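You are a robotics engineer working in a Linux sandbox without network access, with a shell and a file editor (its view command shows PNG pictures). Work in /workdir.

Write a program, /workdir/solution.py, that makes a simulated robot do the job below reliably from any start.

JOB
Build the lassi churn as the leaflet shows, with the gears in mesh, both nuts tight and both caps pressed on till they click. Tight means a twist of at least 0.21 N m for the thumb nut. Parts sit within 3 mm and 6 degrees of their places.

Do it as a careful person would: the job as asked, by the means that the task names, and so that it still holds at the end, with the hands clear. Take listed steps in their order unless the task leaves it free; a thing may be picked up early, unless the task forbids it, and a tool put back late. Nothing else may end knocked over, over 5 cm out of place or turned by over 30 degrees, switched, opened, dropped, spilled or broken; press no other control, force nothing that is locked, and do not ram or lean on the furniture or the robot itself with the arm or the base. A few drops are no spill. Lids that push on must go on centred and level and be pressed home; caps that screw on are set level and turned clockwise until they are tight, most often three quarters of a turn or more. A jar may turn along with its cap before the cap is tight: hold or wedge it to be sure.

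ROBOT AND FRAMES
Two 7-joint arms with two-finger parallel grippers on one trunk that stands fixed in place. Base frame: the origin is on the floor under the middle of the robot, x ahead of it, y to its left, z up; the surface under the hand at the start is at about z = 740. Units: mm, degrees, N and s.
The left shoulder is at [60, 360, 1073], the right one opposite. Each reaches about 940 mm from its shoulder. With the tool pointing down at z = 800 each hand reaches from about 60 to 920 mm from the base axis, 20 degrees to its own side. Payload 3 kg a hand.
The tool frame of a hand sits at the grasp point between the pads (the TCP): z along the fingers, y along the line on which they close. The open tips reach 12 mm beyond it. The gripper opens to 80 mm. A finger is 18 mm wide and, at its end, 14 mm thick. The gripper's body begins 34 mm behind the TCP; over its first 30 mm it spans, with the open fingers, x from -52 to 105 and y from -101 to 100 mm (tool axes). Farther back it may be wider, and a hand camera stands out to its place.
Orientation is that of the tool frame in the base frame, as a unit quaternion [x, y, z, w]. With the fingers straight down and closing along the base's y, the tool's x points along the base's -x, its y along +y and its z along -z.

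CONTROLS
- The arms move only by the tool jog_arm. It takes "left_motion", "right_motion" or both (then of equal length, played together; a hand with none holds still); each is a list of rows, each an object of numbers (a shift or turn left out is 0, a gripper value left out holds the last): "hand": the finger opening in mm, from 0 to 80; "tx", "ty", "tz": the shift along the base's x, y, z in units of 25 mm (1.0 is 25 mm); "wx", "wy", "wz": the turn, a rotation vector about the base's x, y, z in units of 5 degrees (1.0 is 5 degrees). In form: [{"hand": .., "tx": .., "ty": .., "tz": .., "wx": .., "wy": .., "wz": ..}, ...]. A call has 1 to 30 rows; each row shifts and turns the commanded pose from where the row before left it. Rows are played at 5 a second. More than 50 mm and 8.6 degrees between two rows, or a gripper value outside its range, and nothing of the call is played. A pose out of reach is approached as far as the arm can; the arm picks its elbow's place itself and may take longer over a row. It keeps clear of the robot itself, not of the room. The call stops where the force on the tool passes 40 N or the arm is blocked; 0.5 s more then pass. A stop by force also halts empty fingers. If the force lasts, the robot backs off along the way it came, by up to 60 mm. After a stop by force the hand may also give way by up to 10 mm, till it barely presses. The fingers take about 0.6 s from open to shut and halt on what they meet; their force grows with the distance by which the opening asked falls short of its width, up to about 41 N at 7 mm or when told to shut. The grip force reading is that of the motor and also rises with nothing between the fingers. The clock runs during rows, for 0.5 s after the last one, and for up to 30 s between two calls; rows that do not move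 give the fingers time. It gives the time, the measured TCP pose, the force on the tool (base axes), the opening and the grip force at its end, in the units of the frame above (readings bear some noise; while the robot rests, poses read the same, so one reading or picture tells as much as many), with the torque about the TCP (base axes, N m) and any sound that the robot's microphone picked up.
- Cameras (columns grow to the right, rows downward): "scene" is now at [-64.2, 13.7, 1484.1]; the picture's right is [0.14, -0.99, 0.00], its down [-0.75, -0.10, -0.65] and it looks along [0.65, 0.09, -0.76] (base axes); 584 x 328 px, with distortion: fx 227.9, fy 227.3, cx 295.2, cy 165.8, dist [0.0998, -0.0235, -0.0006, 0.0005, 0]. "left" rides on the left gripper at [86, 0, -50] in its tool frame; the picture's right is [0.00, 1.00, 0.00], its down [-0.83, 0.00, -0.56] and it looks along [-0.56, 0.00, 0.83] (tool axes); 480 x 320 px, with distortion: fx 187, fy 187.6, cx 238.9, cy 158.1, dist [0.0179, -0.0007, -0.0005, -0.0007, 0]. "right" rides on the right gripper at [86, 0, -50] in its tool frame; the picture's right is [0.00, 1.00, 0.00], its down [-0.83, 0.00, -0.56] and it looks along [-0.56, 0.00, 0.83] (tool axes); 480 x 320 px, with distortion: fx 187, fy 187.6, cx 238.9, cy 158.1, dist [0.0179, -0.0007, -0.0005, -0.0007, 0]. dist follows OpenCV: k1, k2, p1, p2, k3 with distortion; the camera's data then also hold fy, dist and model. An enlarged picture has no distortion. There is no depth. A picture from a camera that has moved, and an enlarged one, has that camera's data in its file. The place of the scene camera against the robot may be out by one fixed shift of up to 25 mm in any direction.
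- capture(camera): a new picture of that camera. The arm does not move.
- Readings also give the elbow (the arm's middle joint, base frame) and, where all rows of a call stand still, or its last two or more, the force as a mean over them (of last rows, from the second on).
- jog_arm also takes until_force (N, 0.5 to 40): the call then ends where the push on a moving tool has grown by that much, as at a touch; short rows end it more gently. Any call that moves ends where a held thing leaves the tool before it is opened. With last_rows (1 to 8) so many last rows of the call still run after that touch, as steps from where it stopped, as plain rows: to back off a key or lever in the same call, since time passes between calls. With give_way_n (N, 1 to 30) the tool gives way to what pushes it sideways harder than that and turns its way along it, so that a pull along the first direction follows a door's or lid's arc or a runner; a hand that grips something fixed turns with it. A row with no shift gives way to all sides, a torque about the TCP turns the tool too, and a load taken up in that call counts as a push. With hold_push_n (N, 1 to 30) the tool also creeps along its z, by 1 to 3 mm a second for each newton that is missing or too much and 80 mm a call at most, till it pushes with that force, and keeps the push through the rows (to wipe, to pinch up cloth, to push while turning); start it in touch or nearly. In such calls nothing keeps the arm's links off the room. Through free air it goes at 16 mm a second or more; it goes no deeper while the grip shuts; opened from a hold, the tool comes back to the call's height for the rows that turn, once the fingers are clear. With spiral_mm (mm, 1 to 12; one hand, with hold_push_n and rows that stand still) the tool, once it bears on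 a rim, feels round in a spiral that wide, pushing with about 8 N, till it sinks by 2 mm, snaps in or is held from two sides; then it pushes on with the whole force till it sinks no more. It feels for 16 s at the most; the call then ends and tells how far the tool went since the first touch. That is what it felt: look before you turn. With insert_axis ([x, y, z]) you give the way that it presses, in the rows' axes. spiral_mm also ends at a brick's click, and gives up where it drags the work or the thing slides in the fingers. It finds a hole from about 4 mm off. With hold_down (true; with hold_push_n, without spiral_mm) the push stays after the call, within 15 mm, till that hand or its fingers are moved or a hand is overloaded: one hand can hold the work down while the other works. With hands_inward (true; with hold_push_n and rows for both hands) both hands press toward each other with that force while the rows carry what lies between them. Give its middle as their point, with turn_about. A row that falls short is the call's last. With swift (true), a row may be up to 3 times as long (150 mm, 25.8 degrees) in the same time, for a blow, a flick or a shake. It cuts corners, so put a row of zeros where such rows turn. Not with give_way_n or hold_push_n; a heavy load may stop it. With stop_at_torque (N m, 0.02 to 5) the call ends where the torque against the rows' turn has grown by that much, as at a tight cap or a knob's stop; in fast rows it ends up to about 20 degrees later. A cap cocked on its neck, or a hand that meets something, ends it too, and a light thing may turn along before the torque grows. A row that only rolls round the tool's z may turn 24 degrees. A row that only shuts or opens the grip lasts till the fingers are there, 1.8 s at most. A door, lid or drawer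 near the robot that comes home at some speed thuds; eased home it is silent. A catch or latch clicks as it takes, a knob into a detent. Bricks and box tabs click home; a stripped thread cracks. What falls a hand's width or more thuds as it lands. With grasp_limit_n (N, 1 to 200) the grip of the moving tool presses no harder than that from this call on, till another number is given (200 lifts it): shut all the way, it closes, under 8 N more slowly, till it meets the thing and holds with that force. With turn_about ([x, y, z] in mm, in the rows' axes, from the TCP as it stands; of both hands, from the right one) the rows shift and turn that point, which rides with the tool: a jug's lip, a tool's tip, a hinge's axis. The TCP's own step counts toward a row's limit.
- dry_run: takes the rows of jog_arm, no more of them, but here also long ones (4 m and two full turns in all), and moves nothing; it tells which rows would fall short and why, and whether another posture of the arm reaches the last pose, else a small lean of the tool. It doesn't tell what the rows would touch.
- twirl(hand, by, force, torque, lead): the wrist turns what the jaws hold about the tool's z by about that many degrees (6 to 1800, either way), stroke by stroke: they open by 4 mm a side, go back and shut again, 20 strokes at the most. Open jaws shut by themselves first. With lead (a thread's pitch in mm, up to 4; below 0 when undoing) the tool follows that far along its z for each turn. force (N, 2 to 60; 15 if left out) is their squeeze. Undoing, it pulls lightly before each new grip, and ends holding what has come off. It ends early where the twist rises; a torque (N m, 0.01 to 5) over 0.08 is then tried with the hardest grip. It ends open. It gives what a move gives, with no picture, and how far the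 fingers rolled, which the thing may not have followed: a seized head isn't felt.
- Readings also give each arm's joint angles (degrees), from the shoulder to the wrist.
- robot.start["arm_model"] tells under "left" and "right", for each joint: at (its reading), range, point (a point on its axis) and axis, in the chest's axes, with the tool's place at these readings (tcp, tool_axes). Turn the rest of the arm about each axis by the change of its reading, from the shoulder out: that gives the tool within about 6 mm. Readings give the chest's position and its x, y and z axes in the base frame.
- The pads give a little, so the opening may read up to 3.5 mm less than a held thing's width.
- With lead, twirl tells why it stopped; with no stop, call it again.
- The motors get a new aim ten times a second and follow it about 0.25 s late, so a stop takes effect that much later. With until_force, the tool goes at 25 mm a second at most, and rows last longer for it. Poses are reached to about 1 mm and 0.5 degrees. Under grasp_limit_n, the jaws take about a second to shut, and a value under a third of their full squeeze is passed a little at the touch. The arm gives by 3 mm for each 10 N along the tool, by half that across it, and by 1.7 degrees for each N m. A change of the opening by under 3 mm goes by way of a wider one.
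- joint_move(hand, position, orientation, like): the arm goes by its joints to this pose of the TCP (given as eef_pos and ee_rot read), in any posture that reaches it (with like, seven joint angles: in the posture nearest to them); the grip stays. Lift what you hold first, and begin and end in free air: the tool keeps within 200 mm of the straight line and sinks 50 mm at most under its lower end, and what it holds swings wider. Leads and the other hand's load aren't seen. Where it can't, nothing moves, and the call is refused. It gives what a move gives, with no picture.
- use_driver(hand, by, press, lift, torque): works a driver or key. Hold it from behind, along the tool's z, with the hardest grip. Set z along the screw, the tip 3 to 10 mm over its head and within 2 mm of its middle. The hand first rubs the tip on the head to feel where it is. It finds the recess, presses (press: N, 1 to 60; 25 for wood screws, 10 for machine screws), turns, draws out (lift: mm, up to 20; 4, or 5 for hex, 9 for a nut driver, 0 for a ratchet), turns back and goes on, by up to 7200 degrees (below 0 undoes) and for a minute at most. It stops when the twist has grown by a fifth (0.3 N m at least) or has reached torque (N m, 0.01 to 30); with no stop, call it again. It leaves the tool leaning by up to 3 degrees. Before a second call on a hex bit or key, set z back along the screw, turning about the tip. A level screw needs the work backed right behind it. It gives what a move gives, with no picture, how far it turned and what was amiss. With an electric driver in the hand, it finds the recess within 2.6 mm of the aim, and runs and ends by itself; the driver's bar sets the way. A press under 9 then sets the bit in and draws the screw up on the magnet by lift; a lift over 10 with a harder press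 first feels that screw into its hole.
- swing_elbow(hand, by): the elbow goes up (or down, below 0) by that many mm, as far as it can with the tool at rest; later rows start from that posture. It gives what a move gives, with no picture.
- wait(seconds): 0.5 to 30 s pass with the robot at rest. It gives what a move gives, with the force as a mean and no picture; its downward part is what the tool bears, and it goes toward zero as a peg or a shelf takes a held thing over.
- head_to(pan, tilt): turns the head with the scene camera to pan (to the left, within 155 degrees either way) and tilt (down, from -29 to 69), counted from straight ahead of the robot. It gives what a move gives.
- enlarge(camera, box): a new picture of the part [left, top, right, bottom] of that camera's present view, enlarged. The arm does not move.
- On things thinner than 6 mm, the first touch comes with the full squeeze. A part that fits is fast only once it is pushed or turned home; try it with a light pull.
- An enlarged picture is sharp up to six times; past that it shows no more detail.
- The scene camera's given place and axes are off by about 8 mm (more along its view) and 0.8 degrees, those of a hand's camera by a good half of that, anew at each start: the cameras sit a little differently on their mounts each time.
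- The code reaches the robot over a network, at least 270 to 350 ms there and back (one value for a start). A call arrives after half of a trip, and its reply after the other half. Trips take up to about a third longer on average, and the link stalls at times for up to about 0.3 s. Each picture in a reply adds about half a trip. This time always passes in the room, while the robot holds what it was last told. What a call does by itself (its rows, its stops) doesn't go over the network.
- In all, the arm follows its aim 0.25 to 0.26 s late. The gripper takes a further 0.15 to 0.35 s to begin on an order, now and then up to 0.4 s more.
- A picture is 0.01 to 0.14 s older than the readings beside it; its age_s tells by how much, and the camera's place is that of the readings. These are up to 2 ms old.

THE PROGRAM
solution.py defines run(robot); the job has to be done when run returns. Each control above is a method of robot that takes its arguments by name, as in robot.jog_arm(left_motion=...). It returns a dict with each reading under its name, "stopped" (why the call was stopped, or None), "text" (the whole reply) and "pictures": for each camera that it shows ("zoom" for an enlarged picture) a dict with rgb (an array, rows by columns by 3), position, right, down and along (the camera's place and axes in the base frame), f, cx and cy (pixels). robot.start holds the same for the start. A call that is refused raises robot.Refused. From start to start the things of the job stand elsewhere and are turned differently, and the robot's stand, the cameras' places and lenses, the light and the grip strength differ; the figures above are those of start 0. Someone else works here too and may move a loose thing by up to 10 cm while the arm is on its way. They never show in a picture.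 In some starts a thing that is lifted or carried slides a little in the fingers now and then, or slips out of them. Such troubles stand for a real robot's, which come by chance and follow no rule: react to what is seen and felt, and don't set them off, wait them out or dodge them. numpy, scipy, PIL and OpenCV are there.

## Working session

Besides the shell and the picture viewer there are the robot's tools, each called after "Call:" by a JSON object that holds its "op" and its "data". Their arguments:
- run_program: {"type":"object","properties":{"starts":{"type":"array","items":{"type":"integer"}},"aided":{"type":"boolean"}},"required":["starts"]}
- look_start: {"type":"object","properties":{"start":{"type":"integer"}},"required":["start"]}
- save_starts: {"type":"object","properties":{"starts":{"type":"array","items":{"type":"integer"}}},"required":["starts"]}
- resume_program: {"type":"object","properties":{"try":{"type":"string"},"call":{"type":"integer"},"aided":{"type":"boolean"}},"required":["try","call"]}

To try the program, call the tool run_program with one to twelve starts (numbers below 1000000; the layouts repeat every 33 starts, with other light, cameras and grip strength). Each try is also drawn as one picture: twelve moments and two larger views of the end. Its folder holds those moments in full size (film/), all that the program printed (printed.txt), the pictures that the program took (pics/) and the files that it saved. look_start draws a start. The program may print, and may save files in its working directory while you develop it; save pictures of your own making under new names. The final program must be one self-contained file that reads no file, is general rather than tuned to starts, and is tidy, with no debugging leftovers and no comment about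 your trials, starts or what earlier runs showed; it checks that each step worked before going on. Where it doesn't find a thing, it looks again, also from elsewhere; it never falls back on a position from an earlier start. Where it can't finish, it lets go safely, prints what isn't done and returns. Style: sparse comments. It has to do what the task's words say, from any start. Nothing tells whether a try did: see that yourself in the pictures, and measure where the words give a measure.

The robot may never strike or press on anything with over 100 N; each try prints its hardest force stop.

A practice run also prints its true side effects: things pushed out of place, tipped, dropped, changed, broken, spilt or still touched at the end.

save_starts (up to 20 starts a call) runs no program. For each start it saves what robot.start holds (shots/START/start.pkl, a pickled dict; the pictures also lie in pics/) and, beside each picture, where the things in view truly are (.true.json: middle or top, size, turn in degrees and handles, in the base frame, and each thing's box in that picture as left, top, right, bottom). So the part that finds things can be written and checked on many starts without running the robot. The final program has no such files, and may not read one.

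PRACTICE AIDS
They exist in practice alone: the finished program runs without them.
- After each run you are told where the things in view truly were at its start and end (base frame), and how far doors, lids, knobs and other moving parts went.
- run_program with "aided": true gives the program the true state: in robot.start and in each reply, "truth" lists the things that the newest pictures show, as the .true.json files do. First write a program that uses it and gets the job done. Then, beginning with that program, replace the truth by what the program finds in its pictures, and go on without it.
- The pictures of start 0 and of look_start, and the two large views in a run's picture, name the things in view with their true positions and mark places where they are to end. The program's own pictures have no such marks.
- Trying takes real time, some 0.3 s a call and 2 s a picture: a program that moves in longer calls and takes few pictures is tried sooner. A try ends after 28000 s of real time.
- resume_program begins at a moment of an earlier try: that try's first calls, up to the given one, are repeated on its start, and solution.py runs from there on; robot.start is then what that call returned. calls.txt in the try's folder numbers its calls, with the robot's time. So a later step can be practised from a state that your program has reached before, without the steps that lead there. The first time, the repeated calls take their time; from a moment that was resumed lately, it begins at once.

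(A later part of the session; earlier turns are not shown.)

```bash
cd /workdir && wc -l src/* dev/* tools/* && cat src/a_geometry.py src/b_shapes.py
```

```text
   123 src/a_geometry.py
   207 src/b_shapes.py
   168 src/c_vision.py
   134 src/d_chart.py
   200 src/e_arm.py
   403 src/f_bench.py
   242 src/g_job.py
    64 dev/debug.py
    19 dev/e1.py
    31 dev/e2.py
    40 dev/e3.py
    22 dev/e4.py
    55 dev/e5.py
    81 dev/lib0.py
    12 tools/build.py
    45 tools/cal1.py
    51 tools/cal2.py
    60 tools/common.py
    14 tools/ed.py
    15 tools/hard.py
     6 tools/joints.py
    47 tools/meas.py
    12 tools/mklay.py
    64 tools/mock.py
     2 tools/mockall
    17 tools/mont.py
     3 tools/n
    11 tools/plot.py
     6 tools/rep.py
    13 tools/show.py
    15 tools/stats.py
    15 tools/t1.py
     9 tools/t10.py
    20 tools/t11.py
    17 tools/t12.py
     5 tools/t13.py
     8 tools/t2.py
    51 tools/t3.py
    17 tools/t4.py
    18 tools/t5.py
    22 tools/t6.py
    15 tools/t7.py
     3 tools/t8.py
    14 tools/t9.py
     8 tools/track.py
     8 tools/truth.py
  2412 total
"""Builds the lassi churn: finds the parts with the hand cameras and fits them in the leaflet's order."""
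from collections import namedtuple
from contextlib import suppress
from functools import cached_property, lru_cache

import cv2
import numpy as np
from scipy.optimize import least_squares
from scipy.spatial.transform import Rotation

TABLE = 740.0
UP = np.array([0.0, 0.0, 1.0])


class Trouble(Exception):
    """A step did not go as it should."""


class Hitch(Trouble):
    """A trouble that leaves the part in the hand."""


class Loss(Trouble):
    """A trouble that trying again will not mend."""


# ---------------------------------------------------------------- poses

def turn(vector):
    return cv2.Rodrigues(np.radians(np.asarray(vector, float)))[0]


def turn_of(R):
    return Rotation.from_matrix(R[:3, :3]).as_rotvec(degrees=True)


def pose(position=(0, 0, 0), rotation=(0, 0, 0)):
    T = np.eye(4)
    T[:3, :3] = rotation if np.ndim(rotation) == 2 else turn(rotation)
    T[:3, 3] = position
    return T


def upright(position, yaw=0.0):
    return pose(position, (0, 0, yaw))


def inverse(T):
    return pose(-T[:3, 3] @ T[:3, :3], T[:3, :3].T)


def carry(T, points):
    return np.asarray(points, float) @ T[:3, :3].T + T[:3, 3]


def shifted(T, by):
    return pose(T[:3, 3] + by, T[:3, :3])


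def at_height(T, z):
    return shifted(T, (z - T[2, 3]) * UP)


def slid_to(T, z):
    """The pose moved along its own axis to a height."""
    return shifted(T, (z - T[2, 3]) / T[2, 2] * T[:3, 2])


def yaw_of(T):
    return np.degrees(np.arctan2(T[1, 0], T[0, 0]))


def tilt_of(T):
    return np.degrees(np.arccos(np.clip(T[2, 2], -1, 1)))


def lean_of(tool):
    return 180 - tilt_of(tool)


def heading(yaw):
    return np.array([np.cos(np.radians(yaw)), np.sin(np.radians(yaw)), 0.0])


def bearing(vector):
    return np.degrees(np.arctan2(vector[1], vector[0]))


def wrap(angle, period=360):
    return (angle + period / 2) % period - period / 2


def length(vectors):
    return np.linalg.norm(vectors, axis=-1)


def unit(vectors):
    return vectors / np.maximum(length(vectors), 1e-9)[..., None]


def swing(a, b):
    """The shortest rotation that takes direction a to direction b."""
    axis = np.cross(a, b)
    return turn(unit(axis) * np.degrees(np.arctan2(length(axis), np.dot(a, b))))


def grid(*axes):
    return np.stack(np.meshgrid(*axes, indexing="ij"), -1).reshape(-1, len(axes))


def circle(radius, count, start=0.0):
    angles = np.radians(start + np.arange(count) * 360 / count)
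    return radius * np.c_[np.cos(angles), np.sin(angles)]


def spins(yaws):
    return [(0, 0, yaw) for yaw in yaws]


def shifts(step):
    return [pose((x, y, 0)) for x, y in np.r_[circle(step, 5), circle(2 * step, 8)]]


# ---------------------------------------------------------------- shapes

class Shape:
    """Edge samples (point, tangent, the two face normals, weight as a crease) and convex solids."""

    def __init__(self, edges=(), solids=()):
        self.edges = np.array(edges, float).reshape(-1, 13)
        self.solids = list(solids)

    def __add__(self, other):
        return Shape(np.r_[self.edges, other.edges], self.solids + other.solids)

    def placed(self, T):
        edges = self.edges.copy()
        edges[:, :12] = (edges[:, :12].reshape(-1, 3) @ T[:3, :3].T).reshape(-1, 12)
        edges[:, :3] += T[:3, 3]
        back = np.linalg.inv(T)
        return Shape(edges, [planes @ back for planes in self.solids])

    def repeated(self, count, start=0.0):
        copies = (self.placed(upright((0, 0, 0), start + 360 * k / count)) for k in range(count))
        return sum(copies, Shape())

    def blank(self):
        return Shape((), self.solids)

    @cached_property
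    def cloud(self):
        points = self.edges[:, :3]
        return points[np.unique(np.round(points / [4, 4, 1]), axis=0, return_index=True)[1]]

    def above(self, height):
        return Shape(self.edges[self.edges[:, 2] > height], self.solids)

    def hides(self, eye, points):
        hidden = np.zeros(len(points), bool)
        for planes in self.solids:
            near = planes[:, :3] @ eye + planes[:, 3]
            slope = (points - eye) @ planes[:, :3].T + 1e-9
            cut = -near / slope
            enters = np.where(slope < 0, cut, 0).max(1, initial=0)
            leaves = np.where(slope > 0, cut, 1).min(1, initial=1)
            hidden |= enters < leaves
        return hidden

    def outline(self, eye, cover=None):
        """Points, tangents and weights of the edges that show from the eye."""
        sight = eye - self.edges[:, :3]
        first = (self.edges[:, 6:9] * sight).sum(1) > 0
        second = (self.edges[:, 9:12] * sight).sum(1) > 0
        weight = np.where(first != second, 1.0, first * self.edges[:, 12])
        edges, weight = self.edges[weight > 0], weight[weight > 0]
        shown = ~self.hides(eye, edges[:, :3])
        if cover is not None:
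            shown &= ~cover.hides(eye, edges[:, :3])
        return edges[shown, :3], edges[shown, 3:6], weight[shown]


def solid(corners, low, high, inset=0.15):
    corners = np.asarray(corners, float)
    side = unit(np.roll(corners, -1, 0) - corners)
    normals = np.c_[side[:, 1], -side[:, 0]]
    walls = np.c_[normals, np.zeros(len(corners)), inset - (normals * corners).sum(1)]
    return Shape((), [np.r_[walls, [[0, 0, 1, inset - high], [0, 0, -1, inset + low]]]])


def rectangle(x0, x1, y0, y1):
    return [(x0, y0), (x1, y0), (x1, y1), (x0, y1)]


def line(a, b, first, second, crease, spacing):
    a, b = np.array(a, float), np.array(b, float)
    count = max(1, round(length(b - a) / spacing))
    return [np.r_[a + (b - a) * (k + 0.5) / count, unit(b - a), first, second, crease] for k in range(count)]


def prism(corners, low, high, spacing=2.0, crease=0.4):
    corners = np.asarray(corners, float)
    body = solid(corners, low, high)
    normals = body.solids[0][:len(corners), :3]
    edges = []
    for k, (a, b) in enumerate(zip(corners, np.roll(corners, -1, 0))):
        edges += line([*a, low], [*b, low], normals[k], -UP, crease, spacing)
        edges += line([*a, high], [*b, high], normals[k], UP, crease, spacing)
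        edges += line([*a, low], [*a, high], normals[k], normals[k - 1], crease, spacing)
    return Shape(edges) + body


def lathe(profile, count=40, spacing=2.0, crease=0.4):
    """The edges of a turned surface; the profile (radius, height) runs up the outside, then inward."""
    profile = np.array(profile, float)
    slope = unit(np.diff(profile, axis=0))
    edges = []

    def normal(k, angle):
        return heading(angle) * slope[k, 1] - UP * slope[k, 0]

    for angle in np.arange(count) * 360 / count:
        points = profile[:, :1] * heading(angle) + profile[:, 1:] * UP
        for k in range(len(slope)):
            if k:
                edges.append(np.r_[points[k], heading(angle + 90), normal(k - 1, angle), normal(k, angle), crease])
            if profile[k + 1, 1] - profile[k, 1] > 2.5:
                sides = normal(k, angle - 180 / count), normal(k, angle + 180 / count)
                edges += line(points[k], points[k + 1], *sides, 0, spacing)
    return Shape(edges)


def drum(radius, low, high, bevel=0.6, **style):
    body = solid(circle(radius, 20), low, high, 0.15 + bevel / 2)
    if not bevel:
        return lathe([(0, low), (radius, low), (radius, high), (0, high)], **style) + body
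    inner = radius - bevel
    return lathe([(0, low), (inner, low), (radius, low + bevel), (radius, high - bevel), (inner, high), (0, high)],
                 **{"crease": 0.2, **style}) + body


def contour(corners, z, spacing=1.5, crease=0.6):
    """An outline on a face that looks up, such as the mouth of a bore."""
    edges = []
    for a, b in zip(corners, np.roll(corners, -1, 0)):
        edges += line([*a, z], [*b, z], UP, UP, crease, spacing)
    return Shape(edges)


def hexagon(across_flats):
    return circle(across_flats / np.sqrt(3), 6, 30)


def mouth(radius, z, crease=0.6):
    return contour(circle(radius * 1.008, 24), z, 10, crease)


def tooth(root, waist, tip):
    return prism([(root, -2), (waist, -2.1), (tip, -0.7), (tip, 0.7), (waist, 2.1), (root, 2)], 0, 9.4, 3)


def open_pads():
    strokes = [((8.8, 1.5, 9.66), (8.8, 8, 9.66)), ((8.8, 9.55, -5), (8.8, 9.55, 8)),
               ((8.8, 14.43, -4), (8.8, 14.43, 8)), ((7, 8.1, -6), (-7, 8.1, -6)),
               ((-7.76, 1, -6), (-7.76, 7.5, -6)), ((8.8, 10, -5.88), (8.8, 13.5, -5.88)),
               ((-5, -0.14, -6), (-7.7, -0.14, -6))]
    pad = Shape([edge for a, b in strokes for edge in line(a, b, (1, 0, -1), (1, 0, -1), 1, 0.7)])
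    pad = pad.placed(pose((0, 40, 0)))
    return pad + pad.placed(np.diag([1.0, -1, 1, 1]))


@lru_cache(None)
def fingers(opening):
    tip = solid(rectangle(-9.6, 9.6, -0.6, 16), -8, 12.8)
    shank = solid(rectangle(-11, 11, 8, 27), -36, -6)
    return (tip + shank).placed(pose((0, opening / 2, 0))).repeated(2)


BOARD, ROD_SPAN, ROD_TOP, AXLE_SPAN, HANDLE_SPAN = 22.0, 110.0, 162.0, 51.0, 24.4
ROD = drum(4, BOARD, ROD_TOP, 1.0, count=20, spacing=6)
RING = lathe([(55.65, BOARD), (55.65, 27.6), (52.73, 27.6), (50.7, 24.5)], 90, 9, 0.8)
HOLDER = drum(25, -4, 17.5, 0, count=48, spacing=4, crease=0.2)
FLANGE = contour(circle(7.8, 48), 22, 10, 1.0) + solid(circle(4.8, 12), 22, 149)
SHAFT_BAR = (prism(hexagon(8), 22, 149, 3.0, 0.6)
             + lathe([(3, 149), (3, 157.3), (1.6, 159), (0, 159)], 24, 1.0) + solid(circle(3, 12), 149, 158))
POT_WALL = solid(rectangle(48.1, 49, -9.9, 9.9), 0, 87.8).repeated(16)
CAP = lathe([(0, 0), (8.95, 0), (8.95, 11.8), (0, 14.5)], crease=0.3) + solid(circle(8.8, 20), 0, 11)
SOCKET = mouth(9, 23, 1.0) + mouth(6, 23, 1.0) + POT_WALL
AXLE = drum(5, 14, 41, count=20) + drum(3, 41, 50, 1.2, count=24)
HANDLE = (lathe([(4.9, 9.6), (4.9, 22), (8.9, 27.2), (8.9, 49.5), (5.8, 53.8), (0, 53.8)], crease=0.2)
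          + solid(circle(4.7, 12), 9.6, 27) + solid(circle(8.6, 20), 27, 50))
SHAPES = {
    "base": prism(rectangle(-134.8, 134.8, -67.3, 67.3), 0, 19.5, 6, 0.1) + RING + ROD.placed(pose((ROD_SPAN, 0, 0))).repeated(2),
    "pot": lathe([(50, 6), (50, 88), (48, 88), (48, 6)], 90, 8, 1.0) + POT_WALL,
    "shaft": FLANGE + SHAFT_BAR,
    "wheel": drum(11, 0, 18, 0) + contour(hexagon(11.5), 18) + prism(rectangle(9, 33.8, -1.8, 1.8), 0.4, 8.6).repeated(6),
    "spacer": drum(10, 0, 12) + mouth(6.1, 12, 0.3),
    "lid": drum(54, 0, 9, 0, count=90, crease=0.8) + drum(15, 9, 22) + mouth(7.2, 22, 0.2),
    "pillar": drum(14, 0, 112, spacing=4) + mouth(6, 112, 0.3),
    "bridge": (prism(rectangle(-128, 128, -18, 18), 0, 14, 4) + mouth(9, 14, 1.0)
               + mouth(4.8, 14, 1.0).placed(pose((ROD_SPAN, 0, 0))).repeated(2) + AXLE.placed(pose((AXLE_SPAN, 0, 0)))),
    "nut": drum(14, 4, 15) + drum(9, 0, 4) + mouth(5.1, 15),
    "bush": drum(11.5, 11, 19) + drum(8.5, 0, 11) + mouth(6, 19, 0.3),
    "collar": drum(12, 0, 8) + mouth(6, 8, 0.3),
    "pinion": drum(11.15, 0, 19.9, 0) + contour(hexagon(11.5), 19.9) + tooth(10, 14.2, 17.5).repeated(10),
    "crank": (drum(32.3, 0, 9.6, 0, count=24) + drum(11, 9.6, 19.8, 0) + mouth(6.6, 19.8)
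              + tooth(31.5, 35.5, 38.5).repeated(24, 7.5) + HANDLE.placed(pose((HANDLE_SPAN, 0, 0)))),
    "blue cap": CAP,
    "red cap": CAP,
}


class Mark:
    """The top of a pin or the mouth of a hollow, at a height in its owner's shape and at a level in the churn."""

    def __init__(self, owner, shape, height, level):
        self.owner, self.shape, self.level = owner, shape.placed(pose(-height * UP)), level


MARKS = {
    "ring": Mark("base", RING, 27.6, 27.6),
    "socket": Mark("pot", SOCKET, 23, 45),
    "rim": Mark("pot", SHAPES["pot"].above(80), 88, 110),
    "shaft": Mark("shaft", SHAFT_BAR.above(120), 159, 185),
    "rod": Mark("base", ROD.above(140), ROD_TOP, ROD_TOP),
    "hole": Mark("bridge", mouth(9, 14, 1.0), 14, 148),
    "axle": Mark("bridge", AXLE.above(25), 50, 184),
}
PINS = {0: "shaft", AXLE_SPAN: "axle", ROD_SPAN: "rod"}
```

```bash
cd /workdir && cat src/c_vision.py src/d_chart.py
```

```text
# ---------------------------------------------------------------- fitting shapes to pictures

MOUNT = pose((86.5, 0, -50.4), turn((0, -34.18, 0)) @ turn((0, 0, 90)))


def sample(image, pixels):
    flat = np.ascontiguousarray(pixels, np.float32).reshape(-1, pixels.shape[-2], 2)
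    return cv2.remap(image, flat, None, cv2.INTER_LINEAR).reshape(pixels.shape[:-1] + image.shape[2:])


def blur(image, sigma):
    return cv2.GaussianBlur(image, (0, 0), sigma)


class View:
    """An enlarged picture of a hand camera, with the poses of the tool and the camera."""

    def __init__(self, picture, mount, opening):
        self.rgb = picture["rgb"]
        self.f, self.centre = picture["f"], np.array([picture["cx"], picture["cy"]])
        self.size = np.array(self.rgb.shape[1::-1])
        axes = Rotation.from_matrix(np.c_[picture["right"], picture["down"], picture["along"]]).as_matrix()
        self.tool = pose(picture["position"], axes) @ inverse(MOUNT)
        self.camera = self.tool @ mount
        self.fingers = fingers(round(opening)).placed(self.tool)
        self.tensors = {}

    def pixels(self, local):
        return self.f * local[..., :2] / np.maximum(local[..., 2:], 1.0) + self.centre

    def project(self, points):
        return self.pixels(carry(inverse(self.camera), points))

    def contains(self, pixels, margin=4):
        return ((pixels > margin) & (pixels < self.size - 1 - margin)).all(-1)

    def tensor(self, sigma):
        """Colour gradient tensor in units of the picture's grain, with shadow edges played down."""
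        if sigma not in self.tensors:
            image = blur(self.rgb.astype(np.float32), sigma)
            around = blur(image, 2 * sigma + 2) + 8
            level = length(around)[..., None]
            hue = around / level
            gx, gy = ((g - 0.6 * hue * (g * hue).sum(2, keepdims=True)) / np.sqrt(level)
                      for g in np.gradient(image, axis=(1, 0)))
            xx, yy, xy = (gx * gx).sum(2), (gy * gy).sum(2), (gx * gy).sum(2)
            grain = 4 * np.median(xx + yy) + (0.03 / sigma) ** 2
            self.tensors[sigma] = (np.dstack([xx + yy, xx - yy, 2 * xy]) / grain).astype(np.float32)
        return self.tensors[sigma]


class Trace:
    """The edges of a shape as one view should show them."""

    def __init__(self, view, shape, to_camera, cover=None):
        points, tangents, weight = shape.outline(inverse(to_camera)[:3, 3], cover)
        pixels = view.pixels(carry(to_camera, points))
        along = view.pixels(carry(to_camera, points + 0.1 * tangents)) - pixels
        self.scale = view.f / np.median(carry(to_camera, shape.edges[:, :3])[:, 2])
        keep = view.contains(pixels)
        self.view, self.points, self.pixels = view, points[keep], pixels[keep]
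        self.weight = (weight * np.minimum(10 * length(along) / self.scale, 1))[keep]
        self.normals = unit(along[keep])[:, ::-1] * [1, -1]
        nx, ny = self.normals.T
        self.double = np.c_[nx * nx - ny * ny, 2 * nx * ny]

    def agreement(self, pixels, sigma):
        """How well the picture's edges run along the trace when it is drawn at these pixels."""
        t = sample(self.view.tensor(sigma), pixels)
        return (t[..., 1:] * self.double).sum(-1) / (t[..., 0] + 1) @ self.weight

    def snap(self, reach):
        """The offset to the nearest strong edge across each sample, and the trust in it."""
        steps = np.arange(-reach - 1, reach + 1.01, 0.5)
        t = sample(self.view.tensor(1.2), self.pixels[:, None] + steps[:, None] * self.normals[:, None])
        across = np.sqrt(np.maximum((t[..., 1:] * self.double[:, None]).sum(-1), 0))
        left, middle, right = across[:, :-2], across[:, 1:-1], across[:, 2:]
        merit = np.sqrt(middle) * np.exp(-(steps[1:-1] / reach) ** 2) * ((middle > left) & (middle >= right))
        best = np.arange(len(merit)), merit.argmax(1)
        a, b, c = left[best], middle[best], right[best]
        offset = steps[1:-1][best[1]] + np.clip(0.25 * (c - a) / (2 * b - a - c + 1e-6), -0.5, 0.5)
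        return offset, (merit[best] > 0) * b * b / (t[:, 1:-1, 0][best] + 1)


def settle(shots, place, spread, x=None, reaches=(1.6, 1.0, 0.6, 0.4, 0.4)):
    """Adjusts x until the shapes, put before their cameras by place(x), lie on the pictures' edges."""
    spread = np.asarray(spread, float)
    x = np.zeros(len(spread)) if x is None else np.array(x, float)
    free = np.flatnonzero(spread)
    support = 0.0
    for reach in reaches:
        now = place(x)
        nudged = [place(x + 0.01 * np.eye(len(x))[k]) for k in free]
        normal, pull = np.diag(spread[free] ** -2), -x[free] / spread[free] ** 2
        found = total = 0.0
        for k, (view, shape, cover) in enumerate(shots):
            trace = Trace(view, shape, now[k], cover)
            if len(trace.points) < 8:
                continue
            window = max(reach * trace.scale, 2.0 + reach)
            offset, trust = trace.snap(window)
            moved = np.array([view.pixels(carry(T[k], trace.points)) for T in nudged]) - trace.pixels
            slope = (moved * trace.normals).sum(-1).T / 0.01
            weight = 0.15 * trace.weight * trust / (1 + (2.5 * offset / window) ** 2)
            normal += slope.T * weight @ slope
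            pull += slope.T * weight @ offset
            found += trace.weight @ (trust * (abs(offset) < 0.7 * window))
            total += trace.weight.sum()
        x[free] += np.linalg.solve(normal, pull)
        support = found / max(total, 15)
    return x, support


def locate(views, shape, guess, spread, sweep=(0, 0, 0), turns=((0, 0, 0),), frame=None, cover=None, step=1.0):
    """The pose of a shape near a guess, and the share of its edges that the pictures bear out.

    The shifts within sweep and the given turns are tried first, in the axes of frame and about its origin.
    """
    frame = pose(guess[:3, 3]) if frame is None else frame
    local = inverse(frame) @ guess
    to_cameras = [inverse(view.camera) @ frame for view in views]
    covers = [view.fingers + (cover or Shape()) for view in views]
    offsets = grid(*(np.linspace(-s, s, 2 * round(s / step) + 1) for s in sweep))

    def place(x):
        return [T @ pose(x[:3], x[3:]) @ local for T in to_cameras]

    def shots(x):
        back = inverse(frame @ pose(x[:3], x[3:]) @ local)
        return [(view, shape, hidden.placed(back)) for view, hidden in zip(views, covers)]

    tries = []
    for rotation in turns:
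        x = np.r_[0, 0, 0, rotation]
        score, total = np.zeros(len(offsets)), 1e-6
        for (view, _, hidden), T, to_camera in zip(shots(x), place(x), to_cameras):
            trace = Trace(view, shape, T, hidden)
            if len(trace.points) >= 8:
                pixels = view.pixels(carry(T, trace.points) + (offsets @ to_camera[:3, :3].T)[:, None])
                score += trace.agreement(pixels, 1.2 * max(1, round(trace.scale * step / 3.5)))
                total += trace.weight.sum()
        tries.append((score.max() / total, np.r_[offsets[score.argmax()], rotation]))
    tries.sort(key=lambda entry: -entry[0])
    x, support = max((settle(shots(x), place, spread, x) for _, x in tries[:2]), key=lambda entry: entry[1])
    return frame @ pose(x[:3], x[3:]) @ local, support


def fit_mount(mount, pad_views, ring_views, place):
    """The camera's pose on the hand and the place of the base's ring that suit all views, and their support."""
    pads, first = open_pads(), inverse(MOUNT) @ mount
    rings = [locate([view], RING, pose(place), [9, 9, 3, 0, 0, 0], (12, 12, 0))[0] for view in ring_views]
    seen = [inverse(mount)] * 2 + [inverse(view.camera) @ ring for view, ring in zip(ring_views, rings)]
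    points = [(0, -45, 0), (0, 45, 0)] + [(0, 0, BOARD)] * len(rings)

    def before_camera(x):
        back = inverse(MOUNT @ pose(x[:3], x[3:6]))
        return [back] * 2 + [back @ inverse(view.tool) @ pose(place + x[6:]) for view in ring_views]

    def misfit(x):
        rays = [unit(carry(a, point)) - unit(carry(b, point)) for a, b, point in zip(before_camera(x), seen, points)]
        return np.r_[1000 * np.ravel(rays), x / spread]

    spread = np.array([8, 8, 8, 0.4, 0.4, 0.4, 8, 8, 1.5])
    x = least_squares(misfit, np.r_[first[:3, 3], turn_of(first), 0, 0, 0]).x
    shots = [(view, pads, None) for view in pad_views]
    shots += [(view, RING, view.fingers.placed(pose(-place))) for view in ring_views]
    x, support = settle(shots, before_camera, spread, x, (1.0, 0.8, 0.5, 0.4, 0.4))
    return MOUNT @ pose(x[:3], x[3:6]), place + x[6:], support


# ---------------------------------------------------------------- finding parts on the table

def tint(rgb):
    """Redness, blueness and brightness on a log scale."""
    red, green, blue = np.moveaxis(np.log(np.asarray(rgb, np.float32) + 10), -1, 0)
    return np.stack([red - green, blue - green, (red + green + blue) / 3], -1)


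class Look:
    """A part from above: how far it spreads, and its upper face's height, circles, and tint within a band."""

    def __init__(self, spread, height, circles, band, colour):
        self.spread, self.height, self.circles, self.band, self.colour = spread, height, circles, band, np.array(colour)

    def mismatch(self, colour):
        error = length((colour - self.colour) * [1, 1, 0.3])
        return 0.5 * (error / (0.1 + 0.4 * length(self.colour[:2]))) ** 2


LOOKS = {
    "base": Look(150, 27, (52.7, 55.6), (10, 45), (0.22, -0.07, -0.4)),
    "pot": Look(50, 88, (49,), (0, 45), (-0.11, 0.19, -0.46)),
    "lid": Look(54, 9, (54,), (25, 50), (-0.13, 0.23, 0.28)),
    "crank": Look(39, 19, (5.5, 11), (7, 28), (0.72, 0.1, -0.68)),
    "red cap": Look(9, 12, (9,), (0, 7), (0.68, 0.13, -0.5)),
    "wheel": Look(34, 19, (5, 11), (6, 10), (0.49, -0.24, -0.31)),
    "pinion": Look(18, 19, (5, 11), (6, 13), (-0.34, 0.48, -0.55)),
    "bridge": Look(128, 14, (9,), (11, 16), (0.23, -0.1, -0.44)),
    "pillar": Look(14, 112, (5, 14), (7, 13), (0.24, -0.13, -0.53)),
    "nut": Look(14, 14, (4.5, 14), (6, 13), (0.08, -0.5, -0.21)),
    "bush": Look(12, 19, (5, 11.3), (6, 10), (-0.12, 0.21, 0.31)),
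    "spacer": Look(10, 12, (5, 10), (5, 9), (-0.48, -0.13, -0.46)),
    "blue cap": Look(9, 12, (9,), (0, 7), (-0.43, 0.57, -0.41)),
    "collar": Look(12, 9, (5.5, 12), (6, 11), (-0.07, 0.16, -0.69)),
    "shaft": Look(25, 23, (8, 25), (10, 23), (0.04, -0.1, -0.06)),
}
LEAFLET = 420.0
BOARDS = {"base": (135, 67.5), "bridge": (128, 18)}


class Chart:
    """The table from above, merged from several views for one height at a time."""

    STEP, CORNER, SIZE = 1.5, np.array([150.0, -650.0]), (600, 900)

    def __init__(self, views):
        self.views, self.layers = views, {}
        rows, columns = np.indices(self.SIZE[::-1])
        self.places = (self.CORNER + self.STEP * np.dstack([columns, rows])).astype(np.float32)
        self.woods = [np.median(tint(rgb[weight > 0.3][::7]), 0) for rgb, weight in self.flattened(0)]

    def flattened(self, height):
        plane = np.array([[self.STEP, 0, self.CORNER[0]], [0, self.STEP, self.CORNER[1]],
                          [0, 0, TABLE + height], [0, 0, 1]])
        for view in self.views:
            lens = np.array([[view.f, 0, view.centre[0]], [0, view.f, view.centre[1]], [0, 0, 1]])
            frame = np.pad(np.ones(view.size[::-1] - 10, np.float32), 5)
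            flat = cv2.warpPerspective(np.dstack([view.rgb, frame]), lens @ inverse(view.camera)[:3] @ plane,
                                       self.SIZE, flags=cv2.WARP_INVERSE_MAP | cv2.INTER_LINEAR)
            eye = view.camera[:3, 3].astype(np.float32)
            slant = np.hypot(*np.moveaxis(self.places - eye[:2], -1, 0)) / (eye[2] - TABLE - height)
            yield flat[..., :3], (flat[..., 3] * np.clip(1.5 - slant, 0, 0.7)).astype(np.float32)

    def layer(self, height):
        """The tint against the table's, and the edge direction as a doubled angle."""
        if height not in self.layers:
            total = np.zeros((*self.SIZE[::-1], 6), np.float32)
            for wood, (rgb, weight) in zip(self.woods, self.flattened(height)):
                x, y, w, h = cv2.boundingRect((weight > 0).astype(np.uint8))
                if min(w, h) > 2:
                    part = np.s_[y:y + h, x:x + w]
                    colour = tint(rgb[part]) - wood
                    gy, gx = np.gradient(blur(colour, 0.8), axis=(0, 1))
                    xx, yy, xy = (np.einsum("ijk,ijk->ij", a, b) for a, b in ((gx, gx), (gy, gy), (gx, gy)))
                    power = xx + yy + 0.025 ** 2
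                    features = np.dstack([colour, (xx - yy) / power, 2 * xy / power, np.ones_like(power)])
                    total[part] += weight[part][..., None] * features
            self.layers[height] = total[..., :5] / np.maximum(total[..., 5:], 0.5)
        return self.layers[height]

    def kernel_places(self, radius):
        half = int(radius / self.STEP) + 2
        rows, columns = np.indices((2 * half + 1,) * 2) - half
        return self.STEP * (columns + 1j * rows)

    def roundness(self, height, radii):
        """How well edges follow these circles around each place."""
        offset = self.kernel_places(max(radii))
        rings = sum(np.maximum(0, 1 - abs(abs(offset) - radius) / self.STEP) for radius in radii)
        kernel = rings / rings.sum() * np.exp(2j * np.angle(offset))
        layer = self.layer(height)
        return cv2.filter2D(layer[..., 3], -1, kernel.real) + cv2.filter2D(layer[..., 4], -1, kernel.imag)

    def around(self, image, inner, outer):
        radius = abs(self.kernel_places(outer))
        band = (radius >= inner) & (radius <= outer)
        return cv2.filter2D(image, -1, band / band.sum())

    def likeness(self, look):
        colour = self.layer(look.height)[..., :3]
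        crowded = self.around(length(colour[..., :2]), look.spread + 6, look.spread + 16) * (look.height < 30)
        return self.roundness(look.height, look.circles) - look.mismatch(self.around(colour, *look.band)) - 1.5 * crowded

    def board_yaw(self, centre, height, half_length, half_width):
        sides = grid(np.linspace(-half_length, half_length, 60), (-half_width, half_width)) @ [1, 1j]
        turns = np.exp(1j * np.radians(np.arange(180.0)))[:, None]
        points = (complex(*(centre - self.CORNER)) + turns * sides) / self.STEP
        seen = sample(self.layer(height)[..., 3:].copy(), np.dstack([points.real, points.imag])) @ [1, 1j]
        return float((seen / turns ** 2).real.mean(1).argmin())

    def find(self, kind, allowed):
        """The pose of the likeliest part of this kind among the allowed places, and its likeness."""
        likeness = np.where(allowed, self.likeness(LOOKS[kind]), -9)
        best = np.unravel_index(likeness.argmax(), likeness.shape)
        centre, yaw = self.places[best], 0.0
        if kind in BOARDS:
            yaw = self.board_yaw(centre, 14, *BOARDS[kind])
        return upright((*centre, TABLE + (4 if kind == "shaft" else 0)), yaw), likeness[best]

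    def leaflets(self):
        """The middles of the pale front edges of the two leaflets that stand behind the parts."""
        colour, span = self.layer(4), round(LEAFLET / self.STEP)
        strip = cv2.blur(np.clip((colour[..., 1] - colour[..., 0]) / 0.3, 0, 1) * (colour[..., 2] > -0.6), (5, 1))
        step = cv2.blur(np.pad(strip - np.roll(strip, 6, 1) - 0.2, ((span, span), (0, 0))), (1, span))
        places = self.CORNER + self.STEP * (np.dstack(np.indices(step.shape)[::-1]) - [0, span])
        step[places[..., 0] < 650] = -1
        edges = []
        while len(edges) < 2 and step.max() > 0.03:
            edges.append(places[np.unravel_index(step.argmax(), step.shape)])
            apart = abs(places - edges[-1])
            step[(apart[..., 0] > 60) | (apart[..., 1] < LEAFLET)] = -1
        return edges
```

```bash
cd /workdir && cat src/e_arm.py
```

```text
# ---------------------------------------------------------------- arms

DOWN = np.diag([-1.0, 1.0, -1.0])
PALM, UPPER_ARM, FOREARM, REACH = 34.0, 327.0, 393.0, 713.0
FOREARM_BALLS = grid((-0.1, 0, 0.15, 0.3, 0.45, 0.6), (0, 38, 76))


def tool_at(position, yaw, lean=0.0):
    return pose(position, turn((0, 0, yaw)) @ turn((0, -lean, 0)) @ DOWN)


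@lru_cache(None)
def hand_boxes(gap):
    """One half of the hand: pad, finger, body, its thick middle, plug, camera and wrist."""
    return np.array([[(-9.5, gap, -7), (9.5, gap + 15, 12)], [(-11, gap + 6, -PALM), (11, gap + 27, -7)],
                     [(-20, 0, -100), (20, 103, -PALM)], [(-32, 0, -100), (32, 75, -PALM)],
                     [(-53, 0, -80), (0, 17, -43)], [(0, 0, -100), (112, 15, -46)], [(-50, 0, -260), (50, 92, -100)]])


def clearance(tool, opening, cloud):
    """The least distance from the hand to a cloud of points; below zero where they overlap."""
    local = carry(inverse(tool), cloud)
    local[:, 1] = abs(local[:, 1])
    local = local[(abs(local[:, 0] - 30) < 110) & (local[:, 1] < 130) & (local[:, 2] < 40)]
    boxes = hand_boxes(round(opening) / 2)
    outside = np.maximum(boxes[:, :1] - local, local - boxes[:, 1:])
    return (length(np.maximum(outside, 0)) + np.minimum(outside.max(-1), 0)).min(initial=30)


def hand_bottom(tool):
    return carry(tool, [(112, 0, -46), (-53, 0, -43), (-32, 0, -PALM)])[:, 2].min()


class Arm:
    def __init__(self, robot, side):
        self.robot, self.side = robot, side
        self.sign = 1 if side == "left" else -1
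        self.shoulder = np.add(robot.start["chest position"], robot.start["arm_model"][side]["point"][1])
        self.rest = tool_at(self.shoulder + [270, 200 * self.sign, 10], 20 * self.sign)
        self.mount, self.pad_views = MOUNT, []
        self.load, self.held, self.width = None, None, 0.0
        self.read(robot.start)
        self.aim = self.pose

    def read(self, reply):
        self.stop, self.heard = reply.get("stopped") or "", reply.get("heard") or ""
        self.pose = pose(reply[self.side + "_eef_pos"], Rotation.from_quat(reply[self.side + "_ee_rot"]).as_matrix())
        self.force = np.array(reply[self.side + "_ft_force"])
        self.opening = reply[self.side + "_opening"]
        self.joints = np.array(reply[self.side + "_joint angles"])

    def resting(self):
        return length((self.aim - self.rest)[:3, 3]) < 30

    def split(self, T):
        """Position, tilt and yaw, the yaw counted the way round that the wrist can turn."""
        tilt = swing(-UP, T[:3, 2])
        middle = bearing(T[:3, 3] - self.shoulder) - 45 * self.sign
        return np.r_[T[:3, 3], turn_of(tilt)[:2], middle + wrap(yaw_of(tilt.T @ T[:3, :3] @ DOWN) - middle)]

    def twist(self, T):
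        return self.split(T)[5] - bearing(T[:3, 3] - self.shoulder) + 45 * self.sign

    def wrist(self, T):
        """The way from the shoulder to the wrist joint."""
        flange = T[:3, 3] - 207 * T[:3, 2] - self.shoulder
        return flange - 88 * unit(flange - T[:3, 2] * (flange @ T[:3, 2]))

    def stretch(self, T):
        return length(self.wrist(T))

    def forearm_clearance(self, T, cloud):
        wrist = self.wrist(T)
        ahead, left = unit(wrist), heading(bearing(wrist) + 90)
        along = (wrist @ wrist + UPPER_ARM ** 2 - FOREARM ** 2) / (2 * length(wrist))
        elbow = along * ahead + np.sqrt(max(UPPER_ARM ** 2 - along ** 2, 0)) * unit(UP - ahead * ahead[2])
        share, inward = FOREARM_BALLS.T[..., None]
        balls = self.shoulder + wrist + share * (elbow - wrist) - inward * (1 - share) * self.sign * left
        cloud = cloud[cloud[:, 2] > balls[:, 2].min() - 100]
        return length(cloud - balls[:, None]).min(initial=100) - 66

    def strain(self, T):
        """Zero for an easy pose, growing toward the limits of reach and wrist turn, and infinite past them."""
        stretch, twist = self.stretch(T), abs(self.twist(T))
        if not 235 < stretch < REACH or twist > 156:
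            return np.inf
        return max(stretch - 660, 290 - stretch, 0) / 5 + 3 * max(stretch - 705, 0) + (twist / 60) ** 2

    def within_reach(self, T):
        while self.stretch(T) > REACH:
            T = shifted(T, 3 * heading(bearing(self.shoulder - T[:3, 3])))
        return T

    def path(self, *goals, speed=200.0, count=None):
        """Poses a row apart that lead through the goals, easing in and out of each leg."""
        poses, start = [], self.split(self.aim)
        start[5] += 360 * round((self.sign * (self.joints[6] + 45) - self.twist(self.aim)) / 360)
        for goal in goals:
            leg = self.split(goal) - start
            rows = max(5 * length(leg[:3]) / speed, length(leg[3:]) / 7.5, 1e-3)
            if count or speed > 60 and rows > 1:
                pace = np.r_[0.5, np.ones(count - 2 if count else int(np.ceil(rows - 0.9))), 0.4]
            else:
                pace = np.ones(int(np.ceil(rows)))
            for x in start + np.cumsum(pace)[:, None] / pace.sum() * leg:
                poses.append(pose(x[:3], turn((*x[3:5], 0)) @ turn((0, 0, x[5])) @ DOWN))
            start = start + leg
        return poses

    def rows(self, poses, opening=None):
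        rows = []
        for a, b in zip([self.aim] + poses, poses):
            steps = np.r_[(b - a)[:3, 3] / 25, turn_of(b[:3, :3] @ a[:3, :3].T) / 5]
            rows.append(dict(zip(("tx", "ty", "tz", "wx", "wy", "wz"), steps.tolist())))
            if opening is not None:
                rows[-1]["hand"] = float(np.clip(opening, 0, 80))
        return {self.side + "_motion": rows}

    def follow(self, poses, opening=None, **options):
        """Plays the poses; true if nothing stopped the hand."""
        for first in range(0, len(poses), 30):
            leg = poses[first:first + 30]
            self.read(self.robot.jog_arm(**self.rows(leg, opening), **options))
            stopped = self.stop or length((leg[-1] - self.pose)[:3, 3]) > 15
            if "on the row's line" in self.stop:
                way = np.concatenate([np.linspace(a, b, 30) for a, b in zip([self.aim] + leg, leg)])
                reached = way[length((way - self.pose)[:, :3, 3]).argmin()]
                self.aim = pose(reached[:3, 3], turn_of(reached))
            else:
                if stopped: note('   stop:', self.stop, 'short', (leg[-1] - self.pose)[:3, 3], 'F', self.force, self.joints)  #D
                self.aim = self.pose if stopped else leg[-1]
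            self.mind_load()
            if stopped:
                return False
        return True

    def mind_load(self):
        part = self.load
        if part:
            part.pose = self.aim @ self.held
            if self.opening < 0.55 * self.width:
                self.load = part.pose = None
                raise Trouble(f"the {part.kind} slipped out of the fingers")

    def move(self, *goals, speed=200.0, opening=None, **options):
        return self.follow(self.path(*goals, speed=speed), opening, **options)

    def grip(self, opening, **options):
        self.follow([self.aim], opening, **options)

    def work(self, control, **options):
        self.read(getattr(self.robot, control)(hand=self.side, **options))
        self.aim = self.pose

    def unwind(self, slack=35):
        """Brings the elbow back over the line from shoulder to hand once it has wandered off."""
        if max(abs(self.joints[[2, 4]])) > slack:
            aim = self.aim
            like = self.joints * [0, 1, 0, 1, 0, 1, 0]
            like[0] = -self.sign * bearing(aim[:3, 3] - self.shoulder)
            like[6] = self.sign * self.twist(aim) - 45
            note('unwind', self.side, self.joints)  #D
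            with suppress(self.robot.Refused):
                self.work("joint_move", position=aim[:3, 3].tolist(), like=like.tolist(),
                          orientation=Rotation.from_matrix(aim[:3, :3]).as_quat().tolist())
            note('unwound', self.joints, (self.pose - aim)[:3, 3])  #D

    def picture(self, box):
        reply = self.robot.enlarge(camera=self.side, box=[int(edge) for edge in box])
        view = View(reply["pictures"]["zoom"], self.mount, self.opening)
        log_view(self, view, reply)  #D
        if length(self.force[:2]) < 3:
            error = inverse(self.aim) @ view.tool
            self.aim = self.aim @ pose(0.4 * error[:3, 3], 0.4 * turn_of(error))
        return view

    def look(self, points, margin):
        """An enlarged picture of the points with a margin in mm around them."""
        local = carry(inverse(self.aim @ self.mount), np.reshape(points, (-1, 3)))
        local = (local[:, None] + margin * np.r_[np.eye(3), -np.eye(3)]).reshape(-1, 3)
        size = np.array([480, 320])
        pixels = np.clip(187.3 * local[:, :2] / np.maximum(local[:, 2:], 5) + [239, 158], 0, size)
        half = size * max((np.ptp(pixels, axis=0) / size).max(), 1 / 6) / 2
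        middle = np.clip((pixels.min(0) + pixels.max(0)) / 2, half, size - half)
        return self.picture(np.r_[middle - half, middle + half])


def move_both(arms, goals, opening=None):
    count = max(len(arm.path(goal)) for arm, goal in zip(arms, goals)) + 1
    paths = [arm.path(goal, count=count) for arm, goal in zip(arms, goals)]
    for first in range(0, count, 30):
        left, right = (arm.rows(poses[first:first + 30], opening) for arm, poses in zip(arms, paths))
        reply = arms[0].robot.jog_arm(**left, **right)
        for arm, poses in zip(arms, paths):
            arm.read(reply)
            arm.aim = arm.pose if reply["stopped"] else poses[:first + 30][-1]
        if reply["stopped"]:
            raise Trouble("the arms were stopped: " + reply["stopped"])
```

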